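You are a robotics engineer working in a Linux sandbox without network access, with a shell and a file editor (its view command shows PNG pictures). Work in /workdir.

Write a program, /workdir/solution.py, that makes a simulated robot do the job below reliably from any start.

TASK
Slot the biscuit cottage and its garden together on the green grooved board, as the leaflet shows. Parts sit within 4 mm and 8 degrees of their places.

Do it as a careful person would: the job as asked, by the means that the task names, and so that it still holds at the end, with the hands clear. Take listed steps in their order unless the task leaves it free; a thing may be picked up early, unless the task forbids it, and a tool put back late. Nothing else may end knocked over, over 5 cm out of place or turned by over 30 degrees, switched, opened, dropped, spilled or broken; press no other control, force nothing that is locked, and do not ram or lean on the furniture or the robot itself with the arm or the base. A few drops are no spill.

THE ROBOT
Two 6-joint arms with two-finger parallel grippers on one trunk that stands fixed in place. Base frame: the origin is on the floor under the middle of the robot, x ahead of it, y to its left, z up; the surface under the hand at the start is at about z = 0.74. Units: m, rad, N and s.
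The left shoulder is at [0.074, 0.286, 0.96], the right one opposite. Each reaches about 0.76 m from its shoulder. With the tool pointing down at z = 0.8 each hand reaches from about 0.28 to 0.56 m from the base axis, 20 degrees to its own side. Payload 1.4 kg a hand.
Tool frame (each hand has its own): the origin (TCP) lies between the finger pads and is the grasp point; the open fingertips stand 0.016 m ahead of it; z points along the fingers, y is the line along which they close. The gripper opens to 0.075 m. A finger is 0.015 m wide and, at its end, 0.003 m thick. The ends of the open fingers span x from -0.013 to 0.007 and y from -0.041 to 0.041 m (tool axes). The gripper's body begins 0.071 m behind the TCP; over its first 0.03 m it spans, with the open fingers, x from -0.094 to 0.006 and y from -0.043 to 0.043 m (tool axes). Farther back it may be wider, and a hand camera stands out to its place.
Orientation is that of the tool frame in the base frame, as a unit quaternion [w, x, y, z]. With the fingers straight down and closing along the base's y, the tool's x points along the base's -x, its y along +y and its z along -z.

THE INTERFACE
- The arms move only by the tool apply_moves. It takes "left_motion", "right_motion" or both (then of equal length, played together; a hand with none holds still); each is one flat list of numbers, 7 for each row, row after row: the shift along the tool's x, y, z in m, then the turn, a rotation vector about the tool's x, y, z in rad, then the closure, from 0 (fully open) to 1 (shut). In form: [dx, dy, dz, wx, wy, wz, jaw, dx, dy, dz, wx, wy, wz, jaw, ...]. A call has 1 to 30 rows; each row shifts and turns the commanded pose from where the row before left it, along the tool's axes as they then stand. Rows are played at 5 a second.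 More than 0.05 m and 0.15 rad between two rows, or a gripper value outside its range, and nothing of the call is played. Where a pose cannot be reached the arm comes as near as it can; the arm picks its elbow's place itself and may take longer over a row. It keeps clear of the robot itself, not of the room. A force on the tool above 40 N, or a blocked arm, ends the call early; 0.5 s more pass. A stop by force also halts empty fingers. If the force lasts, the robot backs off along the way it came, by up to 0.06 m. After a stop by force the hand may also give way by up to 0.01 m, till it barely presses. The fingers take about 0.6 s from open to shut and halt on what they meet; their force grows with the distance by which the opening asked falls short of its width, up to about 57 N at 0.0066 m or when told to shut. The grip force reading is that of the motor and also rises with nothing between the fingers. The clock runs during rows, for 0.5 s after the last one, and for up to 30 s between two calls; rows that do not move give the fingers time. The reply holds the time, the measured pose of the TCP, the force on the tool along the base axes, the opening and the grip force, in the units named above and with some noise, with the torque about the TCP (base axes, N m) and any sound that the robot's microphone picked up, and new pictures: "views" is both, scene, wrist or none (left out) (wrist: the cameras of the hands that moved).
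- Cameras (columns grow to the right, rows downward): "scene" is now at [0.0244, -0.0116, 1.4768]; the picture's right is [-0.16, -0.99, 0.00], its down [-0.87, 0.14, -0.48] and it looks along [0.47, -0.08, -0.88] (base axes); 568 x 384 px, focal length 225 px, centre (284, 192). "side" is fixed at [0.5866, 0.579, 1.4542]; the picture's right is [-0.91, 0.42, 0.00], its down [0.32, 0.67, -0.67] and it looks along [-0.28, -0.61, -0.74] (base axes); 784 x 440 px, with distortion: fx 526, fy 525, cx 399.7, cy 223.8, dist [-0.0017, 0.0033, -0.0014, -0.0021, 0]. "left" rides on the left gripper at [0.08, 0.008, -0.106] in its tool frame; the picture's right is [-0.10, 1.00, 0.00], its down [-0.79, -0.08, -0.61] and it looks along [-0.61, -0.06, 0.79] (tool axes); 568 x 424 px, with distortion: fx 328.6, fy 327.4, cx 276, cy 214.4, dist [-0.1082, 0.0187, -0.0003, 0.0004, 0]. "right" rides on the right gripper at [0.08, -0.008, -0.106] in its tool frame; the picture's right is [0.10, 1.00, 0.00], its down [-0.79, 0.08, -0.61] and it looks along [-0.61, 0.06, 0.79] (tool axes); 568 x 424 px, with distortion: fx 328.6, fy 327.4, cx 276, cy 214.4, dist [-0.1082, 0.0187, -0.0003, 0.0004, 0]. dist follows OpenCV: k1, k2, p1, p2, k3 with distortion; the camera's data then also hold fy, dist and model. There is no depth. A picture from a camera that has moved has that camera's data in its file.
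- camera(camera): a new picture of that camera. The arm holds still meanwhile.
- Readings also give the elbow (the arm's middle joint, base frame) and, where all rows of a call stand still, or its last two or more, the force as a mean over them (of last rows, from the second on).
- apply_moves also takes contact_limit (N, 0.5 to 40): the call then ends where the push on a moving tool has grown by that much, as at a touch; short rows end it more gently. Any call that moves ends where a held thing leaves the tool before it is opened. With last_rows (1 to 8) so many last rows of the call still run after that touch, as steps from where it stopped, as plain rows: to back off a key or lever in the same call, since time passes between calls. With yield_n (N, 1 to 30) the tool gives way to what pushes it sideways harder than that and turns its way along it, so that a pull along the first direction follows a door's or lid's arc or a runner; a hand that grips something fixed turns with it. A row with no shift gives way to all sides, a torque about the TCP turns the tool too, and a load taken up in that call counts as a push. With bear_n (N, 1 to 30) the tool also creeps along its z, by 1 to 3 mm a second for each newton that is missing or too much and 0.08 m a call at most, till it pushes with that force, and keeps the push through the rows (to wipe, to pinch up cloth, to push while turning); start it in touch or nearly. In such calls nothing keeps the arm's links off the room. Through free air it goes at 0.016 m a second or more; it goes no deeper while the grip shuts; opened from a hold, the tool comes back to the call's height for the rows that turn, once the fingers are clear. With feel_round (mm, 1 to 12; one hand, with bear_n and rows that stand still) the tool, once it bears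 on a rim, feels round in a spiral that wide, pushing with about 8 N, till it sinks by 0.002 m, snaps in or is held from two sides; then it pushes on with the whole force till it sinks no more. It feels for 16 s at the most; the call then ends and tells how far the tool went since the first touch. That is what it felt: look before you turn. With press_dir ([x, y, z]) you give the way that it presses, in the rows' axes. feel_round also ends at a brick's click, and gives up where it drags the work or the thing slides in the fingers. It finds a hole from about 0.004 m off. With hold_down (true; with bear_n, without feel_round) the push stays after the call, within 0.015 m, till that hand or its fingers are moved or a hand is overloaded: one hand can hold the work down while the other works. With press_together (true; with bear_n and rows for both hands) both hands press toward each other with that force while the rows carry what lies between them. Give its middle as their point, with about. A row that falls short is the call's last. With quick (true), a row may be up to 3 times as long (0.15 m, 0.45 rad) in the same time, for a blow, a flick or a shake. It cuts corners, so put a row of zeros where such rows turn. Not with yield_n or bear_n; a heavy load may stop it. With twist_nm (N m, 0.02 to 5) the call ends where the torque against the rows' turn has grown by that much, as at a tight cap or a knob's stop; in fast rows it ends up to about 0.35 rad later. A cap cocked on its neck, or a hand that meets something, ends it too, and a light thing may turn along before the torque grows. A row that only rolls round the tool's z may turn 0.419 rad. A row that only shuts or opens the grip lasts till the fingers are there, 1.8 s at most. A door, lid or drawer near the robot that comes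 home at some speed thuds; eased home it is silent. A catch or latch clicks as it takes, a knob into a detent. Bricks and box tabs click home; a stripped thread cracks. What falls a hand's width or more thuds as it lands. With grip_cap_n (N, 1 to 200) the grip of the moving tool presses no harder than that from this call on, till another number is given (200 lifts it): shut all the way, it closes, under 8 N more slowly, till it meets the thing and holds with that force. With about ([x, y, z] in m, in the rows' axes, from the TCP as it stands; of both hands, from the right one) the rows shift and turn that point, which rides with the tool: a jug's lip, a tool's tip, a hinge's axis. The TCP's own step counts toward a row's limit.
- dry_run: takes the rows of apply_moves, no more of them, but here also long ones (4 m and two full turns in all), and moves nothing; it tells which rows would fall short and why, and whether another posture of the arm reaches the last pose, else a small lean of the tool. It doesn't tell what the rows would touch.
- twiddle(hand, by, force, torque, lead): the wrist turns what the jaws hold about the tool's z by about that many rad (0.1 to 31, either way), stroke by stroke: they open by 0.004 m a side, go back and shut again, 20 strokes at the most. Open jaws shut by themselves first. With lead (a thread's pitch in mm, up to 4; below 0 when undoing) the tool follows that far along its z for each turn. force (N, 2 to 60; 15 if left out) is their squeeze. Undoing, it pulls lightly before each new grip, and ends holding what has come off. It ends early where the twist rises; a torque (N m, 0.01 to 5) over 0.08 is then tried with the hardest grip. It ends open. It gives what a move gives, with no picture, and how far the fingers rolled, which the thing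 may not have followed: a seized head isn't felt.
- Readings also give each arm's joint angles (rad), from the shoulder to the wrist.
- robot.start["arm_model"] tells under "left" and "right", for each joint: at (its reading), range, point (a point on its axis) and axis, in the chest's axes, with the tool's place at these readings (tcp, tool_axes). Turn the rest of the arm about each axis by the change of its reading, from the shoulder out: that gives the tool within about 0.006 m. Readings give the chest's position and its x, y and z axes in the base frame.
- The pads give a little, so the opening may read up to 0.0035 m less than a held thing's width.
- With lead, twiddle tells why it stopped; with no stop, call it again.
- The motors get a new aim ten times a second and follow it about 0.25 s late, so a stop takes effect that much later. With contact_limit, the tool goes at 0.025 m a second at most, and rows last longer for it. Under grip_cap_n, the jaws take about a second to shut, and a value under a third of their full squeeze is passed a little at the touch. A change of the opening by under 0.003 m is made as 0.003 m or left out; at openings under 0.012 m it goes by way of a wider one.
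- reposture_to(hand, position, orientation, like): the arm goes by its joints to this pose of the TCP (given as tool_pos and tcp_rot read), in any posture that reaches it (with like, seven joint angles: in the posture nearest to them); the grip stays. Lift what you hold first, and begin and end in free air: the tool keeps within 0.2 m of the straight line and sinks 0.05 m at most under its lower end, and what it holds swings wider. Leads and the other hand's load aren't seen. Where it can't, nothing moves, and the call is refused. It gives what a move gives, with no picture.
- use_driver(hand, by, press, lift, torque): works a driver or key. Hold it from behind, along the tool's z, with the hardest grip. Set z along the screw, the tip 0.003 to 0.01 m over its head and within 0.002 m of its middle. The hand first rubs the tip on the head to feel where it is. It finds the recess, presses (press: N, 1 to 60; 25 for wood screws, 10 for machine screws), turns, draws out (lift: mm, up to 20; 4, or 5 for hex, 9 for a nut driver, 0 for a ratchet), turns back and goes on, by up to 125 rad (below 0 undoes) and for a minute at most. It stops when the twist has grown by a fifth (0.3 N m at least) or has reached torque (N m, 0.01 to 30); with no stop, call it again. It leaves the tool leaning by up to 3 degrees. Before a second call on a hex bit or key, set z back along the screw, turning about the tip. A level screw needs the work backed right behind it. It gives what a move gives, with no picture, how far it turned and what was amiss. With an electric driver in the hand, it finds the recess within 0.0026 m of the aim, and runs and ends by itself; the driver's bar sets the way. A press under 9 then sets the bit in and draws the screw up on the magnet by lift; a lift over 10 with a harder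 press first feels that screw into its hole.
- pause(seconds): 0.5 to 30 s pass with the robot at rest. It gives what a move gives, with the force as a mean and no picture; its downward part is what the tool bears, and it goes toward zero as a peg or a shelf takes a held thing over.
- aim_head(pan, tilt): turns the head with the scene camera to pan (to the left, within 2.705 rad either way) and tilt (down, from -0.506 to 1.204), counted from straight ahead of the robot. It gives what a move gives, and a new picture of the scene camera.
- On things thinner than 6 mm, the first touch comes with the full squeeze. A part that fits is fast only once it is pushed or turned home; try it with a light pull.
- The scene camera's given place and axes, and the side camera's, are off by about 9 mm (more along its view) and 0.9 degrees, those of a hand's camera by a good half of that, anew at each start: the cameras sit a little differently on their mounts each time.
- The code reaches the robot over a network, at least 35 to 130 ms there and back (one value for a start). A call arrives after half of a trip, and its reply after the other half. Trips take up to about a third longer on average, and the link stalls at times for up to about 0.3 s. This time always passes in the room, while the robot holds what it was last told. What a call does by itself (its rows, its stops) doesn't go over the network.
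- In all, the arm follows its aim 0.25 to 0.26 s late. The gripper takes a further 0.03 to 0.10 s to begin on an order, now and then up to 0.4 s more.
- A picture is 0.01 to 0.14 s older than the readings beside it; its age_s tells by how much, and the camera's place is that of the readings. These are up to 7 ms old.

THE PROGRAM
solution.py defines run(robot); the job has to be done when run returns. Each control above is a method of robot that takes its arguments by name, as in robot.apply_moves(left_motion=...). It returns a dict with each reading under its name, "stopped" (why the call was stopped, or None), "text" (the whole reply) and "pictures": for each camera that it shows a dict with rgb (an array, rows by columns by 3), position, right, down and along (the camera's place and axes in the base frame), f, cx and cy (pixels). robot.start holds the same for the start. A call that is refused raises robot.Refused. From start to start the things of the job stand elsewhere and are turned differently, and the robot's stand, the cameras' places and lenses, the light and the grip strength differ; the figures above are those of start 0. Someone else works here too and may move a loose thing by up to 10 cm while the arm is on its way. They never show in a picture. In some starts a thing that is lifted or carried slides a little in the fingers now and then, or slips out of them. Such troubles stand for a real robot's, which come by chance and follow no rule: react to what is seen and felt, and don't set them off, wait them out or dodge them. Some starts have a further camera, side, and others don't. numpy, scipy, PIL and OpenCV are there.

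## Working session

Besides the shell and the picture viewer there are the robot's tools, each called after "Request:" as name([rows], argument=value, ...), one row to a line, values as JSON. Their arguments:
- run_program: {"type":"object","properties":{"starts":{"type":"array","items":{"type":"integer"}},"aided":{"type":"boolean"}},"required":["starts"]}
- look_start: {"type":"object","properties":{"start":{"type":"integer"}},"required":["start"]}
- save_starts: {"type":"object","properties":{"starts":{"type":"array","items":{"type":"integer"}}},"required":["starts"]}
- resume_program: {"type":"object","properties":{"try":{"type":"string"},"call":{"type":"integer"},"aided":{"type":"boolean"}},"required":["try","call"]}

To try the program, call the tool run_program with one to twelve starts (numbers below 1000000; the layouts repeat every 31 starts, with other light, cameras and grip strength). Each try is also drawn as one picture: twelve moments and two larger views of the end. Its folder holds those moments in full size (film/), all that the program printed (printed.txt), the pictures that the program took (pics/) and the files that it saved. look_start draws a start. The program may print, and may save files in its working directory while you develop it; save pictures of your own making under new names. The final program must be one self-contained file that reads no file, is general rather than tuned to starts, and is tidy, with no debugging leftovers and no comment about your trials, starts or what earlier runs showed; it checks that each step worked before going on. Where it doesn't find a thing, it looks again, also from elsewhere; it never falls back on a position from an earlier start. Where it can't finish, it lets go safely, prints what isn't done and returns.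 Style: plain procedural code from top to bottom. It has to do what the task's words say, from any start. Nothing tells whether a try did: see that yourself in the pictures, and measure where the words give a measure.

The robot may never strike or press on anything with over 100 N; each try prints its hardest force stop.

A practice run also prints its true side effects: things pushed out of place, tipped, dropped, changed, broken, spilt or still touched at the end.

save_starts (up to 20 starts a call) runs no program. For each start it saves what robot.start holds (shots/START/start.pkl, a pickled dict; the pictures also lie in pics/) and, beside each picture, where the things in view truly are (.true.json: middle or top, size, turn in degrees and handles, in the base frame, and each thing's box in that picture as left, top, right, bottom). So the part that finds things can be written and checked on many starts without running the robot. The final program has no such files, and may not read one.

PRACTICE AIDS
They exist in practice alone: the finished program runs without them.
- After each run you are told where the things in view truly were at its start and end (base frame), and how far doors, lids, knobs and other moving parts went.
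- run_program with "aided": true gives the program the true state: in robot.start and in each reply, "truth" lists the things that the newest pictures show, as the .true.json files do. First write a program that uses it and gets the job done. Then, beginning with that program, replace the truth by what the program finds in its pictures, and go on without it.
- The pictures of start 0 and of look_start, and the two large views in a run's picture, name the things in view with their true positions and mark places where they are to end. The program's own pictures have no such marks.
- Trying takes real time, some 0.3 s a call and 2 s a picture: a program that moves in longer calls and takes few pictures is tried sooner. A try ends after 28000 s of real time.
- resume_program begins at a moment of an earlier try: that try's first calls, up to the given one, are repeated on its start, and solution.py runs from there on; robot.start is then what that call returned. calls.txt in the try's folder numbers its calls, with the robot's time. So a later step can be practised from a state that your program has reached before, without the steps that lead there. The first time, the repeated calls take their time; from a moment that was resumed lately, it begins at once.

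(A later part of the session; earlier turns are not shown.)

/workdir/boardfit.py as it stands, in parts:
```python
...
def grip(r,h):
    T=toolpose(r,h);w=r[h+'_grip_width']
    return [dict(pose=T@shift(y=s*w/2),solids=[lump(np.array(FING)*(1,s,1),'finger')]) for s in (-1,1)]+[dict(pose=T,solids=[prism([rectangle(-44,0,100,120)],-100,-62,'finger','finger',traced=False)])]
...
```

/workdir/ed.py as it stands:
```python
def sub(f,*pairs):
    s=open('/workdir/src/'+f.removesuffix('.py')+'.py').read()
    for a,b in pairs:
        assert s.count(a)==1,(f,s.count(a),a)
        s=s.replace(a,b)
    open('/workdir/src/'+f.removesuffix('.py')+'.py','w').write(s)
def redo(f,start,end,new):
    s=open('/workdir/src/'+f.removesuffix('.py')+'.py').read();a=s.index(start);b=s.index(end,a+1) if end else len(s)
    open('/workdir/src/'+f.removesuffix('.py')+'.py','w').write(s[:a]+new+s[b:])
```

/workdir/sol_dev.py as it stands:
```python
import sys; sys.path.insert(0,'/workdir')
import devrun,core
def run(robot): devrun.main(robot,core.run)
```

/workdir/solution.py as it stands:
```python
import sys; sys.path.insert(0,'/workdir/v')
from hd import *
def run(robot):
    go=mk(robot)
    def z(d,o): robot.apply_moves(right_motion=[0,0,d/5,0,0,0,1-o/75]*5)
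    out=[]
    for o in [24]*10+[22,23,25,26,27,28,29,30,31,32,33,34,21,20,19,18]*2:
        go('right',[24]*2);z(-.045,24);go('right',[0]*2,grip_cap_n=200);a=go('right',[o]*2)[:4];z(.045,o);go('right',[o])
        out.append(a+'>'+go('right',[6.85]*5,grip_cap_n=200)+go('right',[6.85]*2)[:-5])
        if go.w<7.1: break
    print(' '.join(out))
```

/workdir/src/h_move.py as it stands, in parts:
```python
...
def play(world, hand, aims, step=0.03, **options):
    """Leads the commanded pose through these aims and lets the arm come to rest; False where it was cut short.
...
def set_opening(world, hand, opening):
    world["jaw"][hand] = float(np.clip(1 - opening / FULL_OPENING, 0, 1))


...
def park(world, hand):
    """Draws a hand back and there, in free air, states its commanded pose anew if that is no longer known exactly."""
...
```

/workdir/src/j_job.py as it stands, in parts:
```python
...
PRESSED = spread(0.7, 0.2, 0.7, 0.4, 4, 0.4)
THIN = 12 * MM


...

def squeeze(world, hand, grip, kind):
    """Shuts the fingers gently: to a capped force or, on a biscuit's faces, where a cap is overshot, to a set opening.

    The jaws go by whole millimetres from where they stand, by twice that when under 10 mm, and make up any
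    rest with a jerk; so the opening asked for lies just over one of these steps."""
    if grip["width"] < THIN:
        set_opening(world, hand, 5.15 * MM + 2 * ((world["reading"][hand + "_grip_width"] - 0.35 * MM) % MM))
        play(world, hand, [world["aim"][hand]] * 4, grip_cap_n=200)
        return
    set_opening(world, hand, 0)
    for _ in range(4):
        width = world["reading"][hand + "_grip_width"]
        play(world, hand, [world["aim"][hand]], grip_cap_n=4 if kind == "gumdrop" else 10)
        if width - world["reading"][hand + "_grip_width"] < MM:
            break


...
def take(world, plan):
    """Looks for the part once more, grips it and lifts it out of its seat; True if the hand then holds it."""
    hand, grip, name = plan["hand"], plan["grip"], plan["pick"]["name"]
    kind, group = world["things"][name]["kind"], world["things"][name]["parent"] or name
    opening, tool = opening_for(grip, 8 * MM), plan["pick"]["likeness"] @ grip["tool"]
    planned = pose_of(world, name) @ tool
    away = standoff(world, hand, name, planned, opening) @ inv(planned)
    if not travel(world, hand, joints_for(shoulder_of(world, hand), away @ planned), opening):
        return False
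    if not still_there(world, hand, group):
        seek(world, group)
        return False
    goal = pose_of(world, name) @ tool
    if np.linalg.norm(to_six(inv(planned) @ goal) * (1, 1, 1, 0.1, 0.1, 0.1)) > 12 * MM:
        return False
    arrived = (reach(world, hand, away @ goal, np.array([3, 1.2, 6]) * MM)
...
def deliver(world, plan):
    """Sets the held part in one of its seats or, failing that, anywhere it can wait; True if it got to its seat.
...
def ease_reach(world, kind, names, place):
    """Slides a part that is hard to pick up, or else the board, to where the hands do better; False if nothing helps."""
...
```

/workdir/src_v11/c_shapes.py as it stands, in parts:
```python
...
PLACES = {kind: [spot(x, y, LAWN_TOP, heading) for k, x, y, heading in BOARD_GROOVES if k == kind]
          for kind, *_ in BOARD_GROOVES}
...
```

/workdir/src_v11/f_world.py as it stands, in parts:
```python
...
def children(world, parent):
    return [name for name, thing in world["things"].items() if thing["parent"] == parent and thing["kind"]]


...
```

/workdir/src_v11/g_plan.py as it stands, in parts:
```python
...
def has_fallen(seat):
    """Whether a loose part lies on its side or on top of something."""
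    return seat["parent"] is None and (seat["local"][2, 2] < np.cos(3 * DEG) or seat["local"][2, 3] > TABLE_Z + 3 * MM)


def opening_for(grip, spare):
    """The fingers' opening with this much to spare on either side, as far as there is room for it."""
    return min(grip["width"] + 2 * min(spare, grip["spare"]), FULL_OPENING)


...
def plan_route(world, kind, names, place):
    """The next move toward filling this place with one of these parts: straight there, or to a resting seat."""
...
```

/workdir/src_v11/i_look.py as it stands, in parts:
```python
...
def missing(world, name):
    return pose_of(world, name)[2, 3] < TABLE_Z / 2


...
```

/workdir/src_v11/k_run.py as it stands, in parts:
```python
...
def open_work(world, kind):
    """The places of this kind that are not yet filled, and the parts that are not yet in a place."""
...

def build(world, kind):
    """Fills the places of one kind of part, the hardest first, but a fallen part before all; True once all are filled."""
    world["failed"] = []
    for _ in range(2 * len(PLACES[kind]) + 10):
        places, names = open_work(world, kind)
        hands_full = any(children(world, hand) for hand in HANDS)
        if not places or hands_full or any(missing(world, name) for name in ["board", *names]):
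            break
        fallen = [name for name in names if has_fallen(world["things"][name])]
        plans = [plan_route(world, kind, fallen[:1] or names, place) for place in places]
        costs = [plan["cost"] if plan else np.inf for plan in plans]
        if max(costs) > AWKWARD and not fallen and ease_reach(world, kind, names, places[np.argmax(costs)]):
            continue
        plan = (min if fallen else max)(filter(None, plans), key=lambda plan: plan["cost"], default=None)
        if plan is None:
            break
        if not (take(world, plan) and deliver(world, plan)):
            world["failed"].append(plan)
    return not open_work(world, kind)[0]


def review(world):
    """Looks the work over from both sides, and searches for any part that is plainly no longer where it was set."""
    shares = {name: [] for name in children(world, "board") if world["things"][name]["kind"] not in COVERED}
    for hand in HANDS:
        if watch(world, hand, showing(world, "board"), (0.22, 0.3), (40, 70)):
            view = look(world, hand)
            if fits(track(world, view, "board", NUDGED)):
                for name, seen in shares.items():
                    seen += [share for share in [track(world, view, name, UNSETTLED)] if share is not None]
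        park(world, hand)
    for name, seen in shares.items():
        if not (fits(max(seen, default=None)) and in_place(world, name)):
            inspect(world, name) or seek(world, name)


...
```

```bash
cd /workdir; cat src/a_head.py; cat devrun.py; cat v/sq2.py; cat v/ends.py; cat fakerun.py
```

```text
"""Slots the biscuit cottage and its garden together on the grooved board."""
from contextlib import suppress
from functools import cache
from itertools import chain, islice, product

import cv2
import numpy as np
from scipy.spatial import ConvexHull, cKDTree
from scipy.spatial.transform import Rotation

MM = 0.001
DEG = np.pi / 180
TABLE_Z = 0.74
HANDS = ("left", "right")


# ---------------------------------------------------------------- poses (4 x 4)

def shift(x=0.0, y=0.0, z=0.0):
    pose = np.eye(4)
    pose[:3, 3] = x, y, z
    return pose


def turn(x=0.0, y=0.0, z=0.0):
    pose = np.eye(4)
    pose[:3, :3] = cv2.Rodrigues(np.array([x, y, z], float))[0]
    return pose


def from_six(six):
    return shift(*six[:3]) @ turn(*six[3:])


def to_six(pose):
    return np.r_[pose[:3, 3], Rotation.from_matrix(pose[:3, :3]).as_rotvec()]


def inv(pose):
    back = np.eye(4)
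    back[:3, :3] = pose[:3, :3].T
    back[:3, 3] = -pose[:3, :3].T @ pose[:3, 3]
    return back


def carry(pose, points):
    return points @ pose[:3, :3].T + pose[:3, 3]


def adjoint(pose):
    """Takes a small motion (shift, turn) from the pose's own axes to the outer ones."""
    matrix = np.kron(np.eye(2), pose[:3, :3])
    matrix[:3, 3:] = np.cross(pose[:3, 3], pose[:3, :3].T).T
    return matrix


def unit(vectors):
    return vectors / np.maximum(np.linalg.norm(vectors, axis=-1, keepdims=True), 1e-12)


"""dev wrapper: logs world snapshots at each picture, and prints what the helpers do"""
import sys,time,copy,pickle
import core
from core import *
LOG=[];T0=time.time()
def say(*a): print('%4d'%(time.time()-T0),*a,flush=True)
def snap(w): return copy.deepcopy({k:(v.astype('f8') if k=='cov' else v) for k,v in w.items() if k not in('robot','reading','lens')})|{'reading':{k:v for k,v in w['reading'].items() if k not in('pictures','arm_model')}}
def f(x,k=1e3,n=1): return np.round(np.asarray(x,float)*k,n)
def six(x): return '%s %s'%(f(x[:3]),f(x[3:],1/DEG))
class Spy:
    def __init__(s,r): s.r=r;s.start=r.start;s.Refused=r.Refused;s.n=0;s.truth=None
    def __getattr__(s,k):
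        def call(**a):
            r=getattr(s.r,k)(**a);s.n+=1;s.last=r
            if r.get('truth'): s.truth=r['truth']
            ex=[l for l in r['text'].split('\n') if 'sound' in l or 'reach' in l or 'leant' in l or 'clear of' in l]
            if r.get('stopped') or ex: say('  !! call',s.n,k,r.get('stopped'),ex)
            return r
        return call
def wrap(name,after):
    g=getattr(core,name)
    def h(*a,**k):
        r=g(*a,**k);after(r,*a,**k);return r
    setattr(core,name,h)
def _look(v,w,c):
    pic=dict(w['robot'].last['pictures'][c]);pic['rgb']=cv2.imencode('.png',pic['rgb'])[1]
    LOG.append({'world':snap(w),'camera':c,'pic':pic,'call':w['robot'].n,'truth':w['robot'].truth});v['no']=len(LOG)-1
wrap('look',_look)
_track=core.track
def track_(w,v,name,*a,**k):
    b=inv(pose_of(w,v['camera']))@pose_of(w,name);l=w['things'][name]['local'].copy();r=_track(w,v,name,*a,**k)
    say('   pic',v.get('no'),v['camera'][:5],name,None if r is None else round(r,2),'rel',f(np.linalg.norm(to_six(inv(b)@inv(pose_of(w,v['camera']))@pose_of(w,name))[:3])),'own',six(to_six(inv(l)@w['things'][name]['local'])),true_off(w,name) if w['things'][name]['parent'] in('board',*HANDS) else '')
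    if 'no' in v: LOG[v['no']]['after']=snap(w)
    return r
core.track=track_
wrap('travel',lambda r,w,h,*a,**k:say('  travel',h,r,f(pose_of(w,h)[:3,3],1,3),'lead',six(core.lead_of(w,h)),'call',w['robot'].n))
def main(robot,body):
    out=sys.stdout;sys.stdout=open('dev.txt','w',buffering=1)
    try: body(Spy(robot))
    except Exception:
        import traceback;traceback.print_exc(file=sys.stdout);traceback.print_exc(file=out)
    finally:
        pickle.dump(LOG,open('log.pkl','wb'));pickle.dump(STEPS,open('steps.pkl','wb'));sys.stdout=out
        pickle.dump([x for h in HANDS for x in [e for e in LOG if e['camera']==h][:1]],open('lens.pkl','wb'))
def desc(p):
    T=p['grip']['tool'];return '%s %s %s%+d at %s tilt %d cost %.1f to %s %s'%(p['pick']['name'],p['hand'],'face' if p['grip']['width']<.012 else 'edge',round(np.degrees(np.arctan2(T[2,0],-T[2,2]))),f(T[:3,3],n=0),round(to_six(p['place']['tilt'])[3]/DEG),p['cost'],p['place']['parent'],f(p['place']['local'][:2,3],n=0))
_take=core.take
def take_(w,p):
    say('TAKE',desc(p),'call',w['robot'].n);r=_take(w,p);say(' took',r,w['reading'][p['hand']+'_grip_width'],w['reading'][p['hand']+'_gripper_force'],'call',w['robot'].n);return r
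core.take=take_
def _set(r,w,h,g,n,seat):
    k=w['things'][n]['kind'];say(' set',r,n,'misfit',f(min(dev_misfit(w,n,q) for q in PLACES[k]),1),'pre',' '.join(TR),'call',w['robot'].n,'t',w['reading']['t']);TR.clear()
_seek=core.seek
def seek_(w,n):
    b=pose_of(w,n)[:3,3];say('SEEK',n,f(b,n=0),'call',w['robot'].n);r=_seek(w,n);say(' sought',r,n,f(pose_of(w,n)[:3,3],n=0));return r
core.seek=seek_
_rake=core.rake
def rake_(w,n,t,d):
    say('RAKE',n,six(to_six(pose_of(w,n))),'way',f(pose_of(w,n)[:2,:3]@t,1,2),f(d),'call',w['robot'].n);r=_rake(w,n,t,d);say(' raked',r,n,six(to_six(pose_of(w,n))));return r
core.rake=rake_
wrap('table_sightings',lambda r,w,v,n,*a:say('   sight',n,[(round(float(s),2),*f(p[:2,3],n=0).tolist()) for s,p in r]))
wrap('set_in',_set)
_off=core.offset_from;TR=[]
def off_(w,n,t,way):
    r=_off(w,n,t,way);h=w['things'][n]['parent'];e='%.1f/%.1f/%.0f'%(r[0]*1e3,r[1]*1e3,-(pose_of(w,h)[:3,:3]@core.lead_of(w,h)[:3])@way*1e3)
    if not TR or TR[-1]!=e: TR.append(e)
    return r
core.offset_from=off_
def _low(r,*a): say('  lower',r,' '.join(TR));TR.clear()
wrap('lower',_low)
def _lin(r,*a): say('  line',r,' '.join(TR));TR.clear()
wrap('line_up',_lin)
wrap('sway',lambda r,*a:TR.append('W'))
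wrap('watch',lambda r,w,h,n,*a,**k:say('  watch',h,r,'dist',f(np.linalg.norm((pose_of(w,h+' camera')-pose_of(w,n[0]))[:3,3]),n=0)))
STEPS=[]
_open=core.open_work
def open_(w,k):
    if not STEPS or STEPS[-1]['call']!=w['robot'].n: STEPS.append({'call':w['robot'].n,'kind':k,'world':snap(w)})
    return _open(w,k)
core.open_work=open_
def restore(robot,run,call):
    import glob
    d=glob.glob(f'/workdir/runs/{run}*/')[0];S=[s for s in pickle.load(open(d+'steps.pkl','rb')) if s['call']==call][0]
    w=S['world'];w.setdefault('drawn',np.zeros(3));w.setdefault('front',.2);w.setdefault('adrift',set());w['robot']=robot;robot.n=call;w['lens']={}
    for h in HANDS:
        q=dict(next(x for x in pickle.load(open(d+'lens.pkl','rb')) if x['camera']==h)['pic']);q['rgb']=cv2.imdecode(q['rgb'],1);w['lens'][h]=make_view(q);LOG.append({'camera':h,'pic':dict(q,rgb=cv2.imencode('.png',q['rgb'])[1]),'world':snap(w)})
    return w,S['kind']
def true_off(w,name):
    '''true minus estimated place of a part's middle against the board (board axes, mm)'''
    T=w['robot'].truth
    if not T: return ''
    k=w['things'][name]['kind'];B=[t for t in T if 'board' in t['name']];P=[t for t in T if t['name'].startswith(k)]
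    if not(B and P) or k not in SKINS or k=='board': return ''
    Bt=shift(*B[0]['centre'][:2],TABLE_Z)@turn(z=B[0]['yaw']*DEG)
    e=carry(inv(pose_of(w,'board'))@pose_of(w,name),(SKINS[k].min(0)+SKINS[k].max(0))/2)
    t=min(P,key=lambda t:np.linalg.norm(carry(inv(Bt),np.array(t['centre']))-e))
    return 'TRUE-EST %s tilt %s/%.0f'%(f(carry(inv(Bt),np.array(t['centre']))-e),t['tilt'],np.degrees(np.arccos(pose_of(w,name)[2,2])))
def _reach(r,w,h,g,*a): say('   reach',r,six(to_six(inv(g)@pose_of(w,h))),'call',w['robot'].n)
wrap('reach',_reach)
def _survey(r,w):
    say('survey',r)
    for n in children(w,None): say('  ',n,six(to_six(pose_of(w,n))))
wrap('survey',_survey)
wrap('build',lambda r,w,k:r or say('FAILED',k))
_review=core.review
def review_(w): say('REVIEW call',w['robot'].n);_review(w)
core.review=review_
def _end(r,w):
    say('END t',w['reading']['t'],'cpu',round(time.process_time()),'open',{k:len(_open(w,k)[0]) for k in ORDER if _open(w,k)[0]})
    say('  worst',max((min(dev_misfit(w,n,q) for q in PLACES[t['kind']]),n) for n,t in w['things'].items() if t['kind'] in PLACES))
wrap('clear_hands',_end)
def dev_misfit(w,n,q):
    return core.misfit(w,n,pose_of(w,'board')@q)
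wrap('measure_room',lambda r,w,v:say('  room wall',f(w['wall'],n=0),'leaflet',f(w['leaflet'],n=0)))
wrap('squeeze',lambda r,w,h,*a:say('   squeezed',f(w['reading'][h+'_grip_width']),w['reading'][h+'_gripper_force']))

PLAYS=open('plays.txt','w',buffering=1) if 'runs' not in __import__('os').listdir('.') else None
def _play(r,w,h,*a,**k):
    if PLAYS:
        R=w['reading'];T=read_pose(R,h);L=core.lead_of(w,h)
        print(w['robot'].n,h[0],'t',R['t'],'pos',f(T[:3,3]),'lead',f(T[:3,:3]@L[:3]),f(T[:3,:3]@L[3:],1/DEG),'dq',f(joints_for(SHOULDER[h],w['aim'][h])-w['joints'][h],n=0),'q',f(w['joints'][h],1,2),'F',R.get(h+'_force'),f(R[h+'_grip_width']),R[h+'_gripper_force'],file=PLAYS)
wrap('play',_play)

def tilt_of(P): return round(float(np.degrees(np.arccos(np.clip(P[2,2],-1,1)))))
def _lp(r,w,k,clues,near):
    say('   likely',[(round(float(s),2),*f(carry(p,SKINS[k].mean(0)),n=0).tolist(),tilt_of(p)) for s,p in r]);LOG[-1]['likely']=(k,near,r)
wrap('likely_poses',_lp)
def _ft(r,w,n,near):
    k=w['things'][n]['kind'];P=pose_of(w,n);T=[t for t in w['robot'].truth or [] if t['name'].startswith(k)];m=carry(P,(SKINS[k].min(0)+SKINS[k].max(0))/2)
    t=min(T,key=lambda t:np.linalg.norm(t['centre']-m),default=None)
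    say('  tumbled',r,n,f(m,n=0),'tilt',tilt_of(P),t and (f(t['centre'],n=0),t.get('tilt')))
wrap('find_tumbled',_ft)
import glob,re,sys
for d in sorted(glob.glob('/workdir/runs/0[5-9]*_*')):
    try: P=open(d+'/plays.txt').read().split('\n');D=open(d+'/dev.txt').read()
    except: continue
    stops=set(re.findall(r'!! call (\d+) apply_moves stopped',D));last={};out=[]
    for i,l in enumerate(P):
        s=l.split()
        if len(s)<5: continue
        w,f=float(s[-2]),float(s[-1]);h=s[1]
        if h in last and last[h]>12 and w<9 and (f>0.3 or w>3.5):
            nxt=[q.split() for q in P[i+1:i+4] if q and q.split()[1]==h][:1]
            out.append('%s%s %.1f>%.1f/%.0f%s'%(s[0],h,last[h],w,f,' STOP' if s[0] in stops else '')+''.join('(%s/%.0f)'%(q[-2],float(q[-1])) for q in nxt))
        last[h]=w
    if out: print(d.split('/')[-1][:3],d.split('start')[1],'; '.join(out))
"""ends.py RUN: crops round the cottage in the last hand pictures that show it"""
import sys,glob,cv2,numpy as np
tiles=[]
for d in sorted(glob.glob(f'/workdir/runs/{sys.argv[1]}_*'),key=lambda d:int(d.split('start')[1])):
    got=0
    for f in sorted(glob.glob(d+'/pics/*.png'),key=lambda f:-int(f.split('/')[-1].split('_')[0]))[:8]:
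        im=cv2.imread(f);b,g,r=[im[...,i].astype(float)+8 for i in range(3)]
        pink=((r/g>1.3)&(r/g<2.1)&(b/g>1.0)&(r>110)).astype(np.uint8)
        n,lab,st,c=cv2.connectedComponentsWithStats(cv2.dilate(pink,np.ones((15,15))))
        if n<2 or 'scene' in f or got==2: continue
        k=1+st[1:,4].argmax();x,y=c[k];s=130
        if st[k,4]<1500: continue
        t=cv2.getRectSubPix(im,(2*s,2*s),(float(x),float(y)));t=cv2.resize(t[::-1,::-1],(330,330),interpolation=cv2.INTER_CUBIC)
        cv2.putText(t,d.split('start')[1]+' '+f.split('/')[-1][:-4],(4,16),0,.55,(255,0,0),2);tiles.append(t);got+=1
    tiles+=[np.zeros((330,330,3),np.uint8)]*(2-got)
tiles+=[np.zeros((330,330,3),np.uint8)]*(-len(tiles)%4)
cv2.imwrite('/workdir/v/o.png',np.vstack([np.hstack(tiles[i:i+4]) for i in range(0,len(tiles),4)]))
"""control-flow test with a perfect kinematic robot: fakerun.py SEED [layouts]"""
import os;os.environ['OMP_NUM_THREADS']='1';os.environ['OPENBLAS_NUM_THREADS']='1'
from devw import *
import time,sys,json,core,glob,copy,traceback
from multiprocessing import Pool
OUT=[]
class Kin:
    class Refused(Exception): pass
    def __init__(s,st):
        s.start=st;s.r={k:v for k,v in st.items() if k!='pictures'};s.P={h:read_pose(st,h) for h in HANDS};s.held={h:0 for h in HANDS};s.n=0
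    def apply_moves(s,**a):
        s.n+=1
        if s.n>1500: raise RuntimeError('too many calls')
        r=dict(s.r,stopped=None,text='')
        for h in HANDS:
            if h+'_motion' in a:
                for row in np.reshape(a[h+'_motion'],(-1,7)):
                    assert np.linalg.norm(row[:3])<=.05 and np.linalg.norm(row[3:6])<=.15,row
                    s.P[h]=s.P[h]@from_six(row[:6])
                o=(1-row[6])*.075
                if o>s.held[h]: s.held[h]=0
                r[h+'_grip_width']=max(o,s.held[h]);r[h+'_gripper_force']=10*bool(s.held[h])
                x,y,z,w=Rotation.from_matrix(s.P[h][:3,:3]).as_quat();r[h+'_tcp_rot']=[w,x,y,z];r[h+'_tool_pos']=s.P[h][:3,3].copy()
        s.r=r;return r
_sq=core.squeeze
def squeeze(w,h,g,k): w['robot'].held[h]=g['width'];_sq(w,h,g,k)
core.squeeze=squeeze
core.look=lambda w,c:{}
core.track=lambda w,v,n,s=():.8
def wrap(name,after):
    g=getattr(core,name)
    def h(*a,**k):
        r=g(*a,**k);after(r,*a,**k);return r
    setattr(core,name,h)
wrap('travel',lambda r,w,h,g,*a:r or g is not PARK[h] or OUT.append('NOPARK '+h[0]))
for k in GRIPS:
    for g in GRIPS[k]: g['cost']+=float(os.environ.get('FACE',0))*(g['width']<.012)
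def _took(r,w,p):
    face=p['grip']['width']<.012;k=w['things'][p['pick']['name']]['kind'];via=not any(np.allclose(p['place']['local'],q) for q in PLACES[k])
    if not r or p['cost']>2 or face or via: OUT.append('%s%s%s %s %.1f'%('FACE '*face,'via '*via,'' if r else '!',k,p['cost']))
wrap('take',_took)
wrap('set_in',lambda r,w,h,g,n,s:r or OUT.append('set! '+n))
wrap('rake',lambda r,w,n,a,d:OUT.append('rake%s %s %d'%('' if r else '!',n,d*1e3)))
core.seek=lambda w,n:OUT.append('seek '+n) or True
def world_of(s,seed):
    st=start(s);w=true_world(st,truth(s),Kin(st));lay=json.load(open('/workdir/layout.json'))[str(s)];w['wall']=lay['wall'];w['leaflet']=lay['leaflet'];rng=np.random.default_rng(s+seed*100)
    for h in HANDS:
        cov=w['cov'];ix=np.r_[w['slots'][h+' error'],w['slots'][h+' shoulder']];e=rng.multivariate_normal(np.zeros(12),cov[np.ix_(ix,ix)])*.8
        w['bias'][h+' error']=e[:6];w['things'][h+' shoulder']['local']=w['things'][h+' shoulder']['local']@from_six(e[6:])
    for i,(x,y) in enumerate(lay['gum']): put(w,f'gumdrop {i+1}','gumdrop',None,shift(x,max(y,lay['wall']+.014),.74),on_table(1,1))
    mark_room(w);w['front']=skin_of(bodies_of(w,children(w,None)))[:,0].min()
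    return w,rng
def disturb(w,rng,name):
    g=[name,*children(w,name)];T=cKDTree(skin_of(bodies_of(w,all_but(w,g))));home=w['things'][name]['local']
    for _ in range(200):
        a,d=rng.uniform(0,6.283),rng.uniform(.04,.1);w['things'][name]['local']=shift(d*np.cos(a),d*np.sin(a))@home@turn(z=rng.uniform(-.3,.3))
        k=skin_of(bodies_of(w,g))[::3]
        if T.query(k)[0].min()>.006 and k[:,0].min()>.17 and k[:,1].min()>w['wall']+.004 and all(is_free(w,p) for p in k[::20]):
            OUT.append('MOVED %s %s'%(name,np.round(pose_of(w,name)[:2,3]*1e3).astype(int)));mark_room(w);return
    w['things'][name]['local']=home
def one(s):
    seed=int(sys.argv[1]);w,rng=world_of(int(s),seed);OUT.clear();t0=time.process_time();b=pose_of(w,'board').copy()
    try:
        park_both(w)
        for name in rng.choice(os.environ.get('MOVE','board,board,gumdrop 1,gumdrop 2,gumdrop 1,gumdrop 2,roof 1,roof 2').split(','),int(os.environ.get('N',2)),replace=False): disturb(w,rng,str(name))
        for kind in ORDER:
            if not build(w,kind):
                OUT.append(kind+' ******');pickle.dump({k:v for k,v in w.items() if k!='robot'},open(f'/tmp/fail_{seed}_{s}.pkl','wb'));break
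        else: return_board(w);review(w)
        clear_hands(w)
        if np.linalg.norm(w['drawn'])>.05: OUT.append('drawn %d'%(np.linalg.norm(w['drawn'])*1e3))
    except Exception: OUT.append(traceback.format_exc())
    o=[x for i,x in enumerate(OUT) if i==0 or x!=OUT[i-1]]
    return '%s %.2f %4d '%(s,b[0,3],np.degrees(np.arctan2(b[1,0],b[0,0])))+'|'.join(o if len(o)<16 else o[:12]+['...']+o[-3:])+' %ds'%(time.process_time()-t0)
if __name__=='__main__':
    for l in Pool(2).imap_unordered(one,sys.argv[2:] or list(map(str,range(31)))): print(l,flush=True)
```

```bash
cd /workdir; cp -r src src_v12; python3 - <<'E'
from ed import *
sub('j_job',
('''    The jaws go by whole millimetres from where they stand, by twice that when under 10 mm, and make up any
    rest with a jerk; so the opening asked for lies just over one of these steps."""
    if grip["width"] < THIN:
        set_opening(world, hand, 5.15 * MM + 2 * ((world["reading"][hand + "_grip_width"] - 0.35 * MM) % MM))
        play(world, hand, [world["aim"][hand]] * 4, grip_cap_n=200)
''','''    The jaws go by whole steps from where they were last shut and make up any rest with a jerk;
    so that opening lies just over one of these steps."""
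    if grip["width"] < THIN:
        set_opening(world, hand, PINCH)
        play(world, hand, [world["aim"][hand]] * 4, grip_cap_n=200)
'''),
('THIN = 12 * MM\n','THIN, PINCH = 12 * MM, 6.85 * MM\n'),
('''def squeeze(world, hand, grip, kind):''','''def zero_jaws(world, hand):
    """Shuts the empty fingers in free air, so that they next open by whole millimetres."""
    if park(world, hand):
        set_opening(world, hand, 0)
        play(world, hand, [], grip_cap_n=200)


def squeeze(world, hand, grip, kind):'''),
('''    opening, tool = opening_for(grip, 8 * MM), plan["pick"]["likeness"] @ grip["tool"]
''','''    opening, tool = opening_for(grip, 8 * MM), plan["pick"]["likeness"] @ grip["tool"]
    if grip["width"] < THIN:
        zero_jaws(world, hand)
'''))
redo('k_run','def build(','def review(','''def build(world, kind):
    """Fills the places of one kind of part; True once all are filled.

    A fallen part comes first, then the place for which something has been slid into reach, then the hardest."""
    world["failed"], eased = [], None
    for _ in range(2 * len(PLACES[kind]) + 10):
        places, names = open_work(world, kind)
        hands_full = any(children(world, hand) for hand in HANDS)
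        if not places or hands_full or any(missing(world, name) for name in ["board", *names]):
            break
        fallen = [name for name in names if has_fallen(world["things"][name])]
        plans = [plan_route(world, kind, fallen[:1] or names, place) for place in places]
        costs = [plan["cost"] if plan else np.inf for plan in plans]
        order = sorted(range(len(places)), key=lambda i: costs[i] if fallen else -np.inf if places[i] is eased else -costs[i])
        if costs[order[0]] > AWKWARD and not fallen and ease_reach(world, kind, names, places[order[0]]):
            eased = places[order[0]]
            continue
        plan = next((plans[i] for i in order if plans[i]), None)
        if plan is None:
            break
        if not (take(world, plan) and deliver(world, plan)):
            world["failed"].append(plan)
    return not open_work(world, kind)[0]


''')
E
grep -n "PLACES = " -A14 src/c_shapes.py; cat v/hd.py; (time timeout 560 python3 fakerun.py 4 1 6 9 12) 2>&1 | tail
```

```text
64:PLACES = {kind: [spot(x, y, LAWN_TOP, heading) for k, x, y, heading in BOARD_GROOVES if k == kind]
65-          for kind, *_ in BOARD_GROOVES}
66-PLACES["pointed tree"] = [PLACES["cleft tree"][0] @ turn(z=90 * DEG)]
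67-PLACES["gable"] = [HOUSE @ shift(y=y * MM) for y in (-35, 35)]
68-PLACES["roof"] = [HOUSE @ turn(z=side) @ SLOPE_FRAME @ turn(z=90 * DEG) for side in (0, np.pi)]
69-PLACES["gumdrop"] = [gable @ shift(z=108.5 * MM) for gable in PLACES["gable"]]
70-COVERED = ("cleft tree", "wall", "gable")
71-ORDER = ["cleft tree", "wall", "pointed tree", "gable", "roof", "toadstool", "frog", "gumdrop", "gate", "fence"]
72-
73-
import numpy as np
def mk(robot):
    t=[robot.start['t']]
    def go(h,ops,**k):
        r=robot.apply_moves(**{h+'_motion':[x for o in ops for x in (0,0,0,0,0,0,1-o/75)]},**k)
        d=r['t']-t[0];t[0]=r['t'];go.w=r[h+'_grip_width']*1e3;go.r=r
        return '%.1f/%.1f(%.1f)%s'%(go.w,r[h+'_gripper_force'],d,'S' if r['stopped'] else '')
    go.w=robot.start['right_grip_width']*1e3
    return go
6 0.39   95 MOVED gumdrop 1 [ 568 -120]|MOVED roof 1 [424 159] 50s
1 0.42    5 MOVED gumdrop 1 [ 239 -128]|MOVED gumdrop 2 [ 310 -331]|rake board 40|FACE  fence 1.6 116s
9 0.45    7 MOVED gumdrop 1 [ 279 -216]|MOVED roof 2 [245 291]|FACE  cleft tree 1.6|rake board 80|FACE  fence 1.6|rake board 59 124s
12 0.38 -169 MOVED gumdrop 1 [ 267 -346]|MOVED gumdrop 2 [ 528 -435]|rake board 40 100s

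real	7m52.001s
user	6m33.267s
sys	0m0.474s
```

```bash
cd /workdir; cp sol_dev.py solution.py
```

```text
(no output)
```

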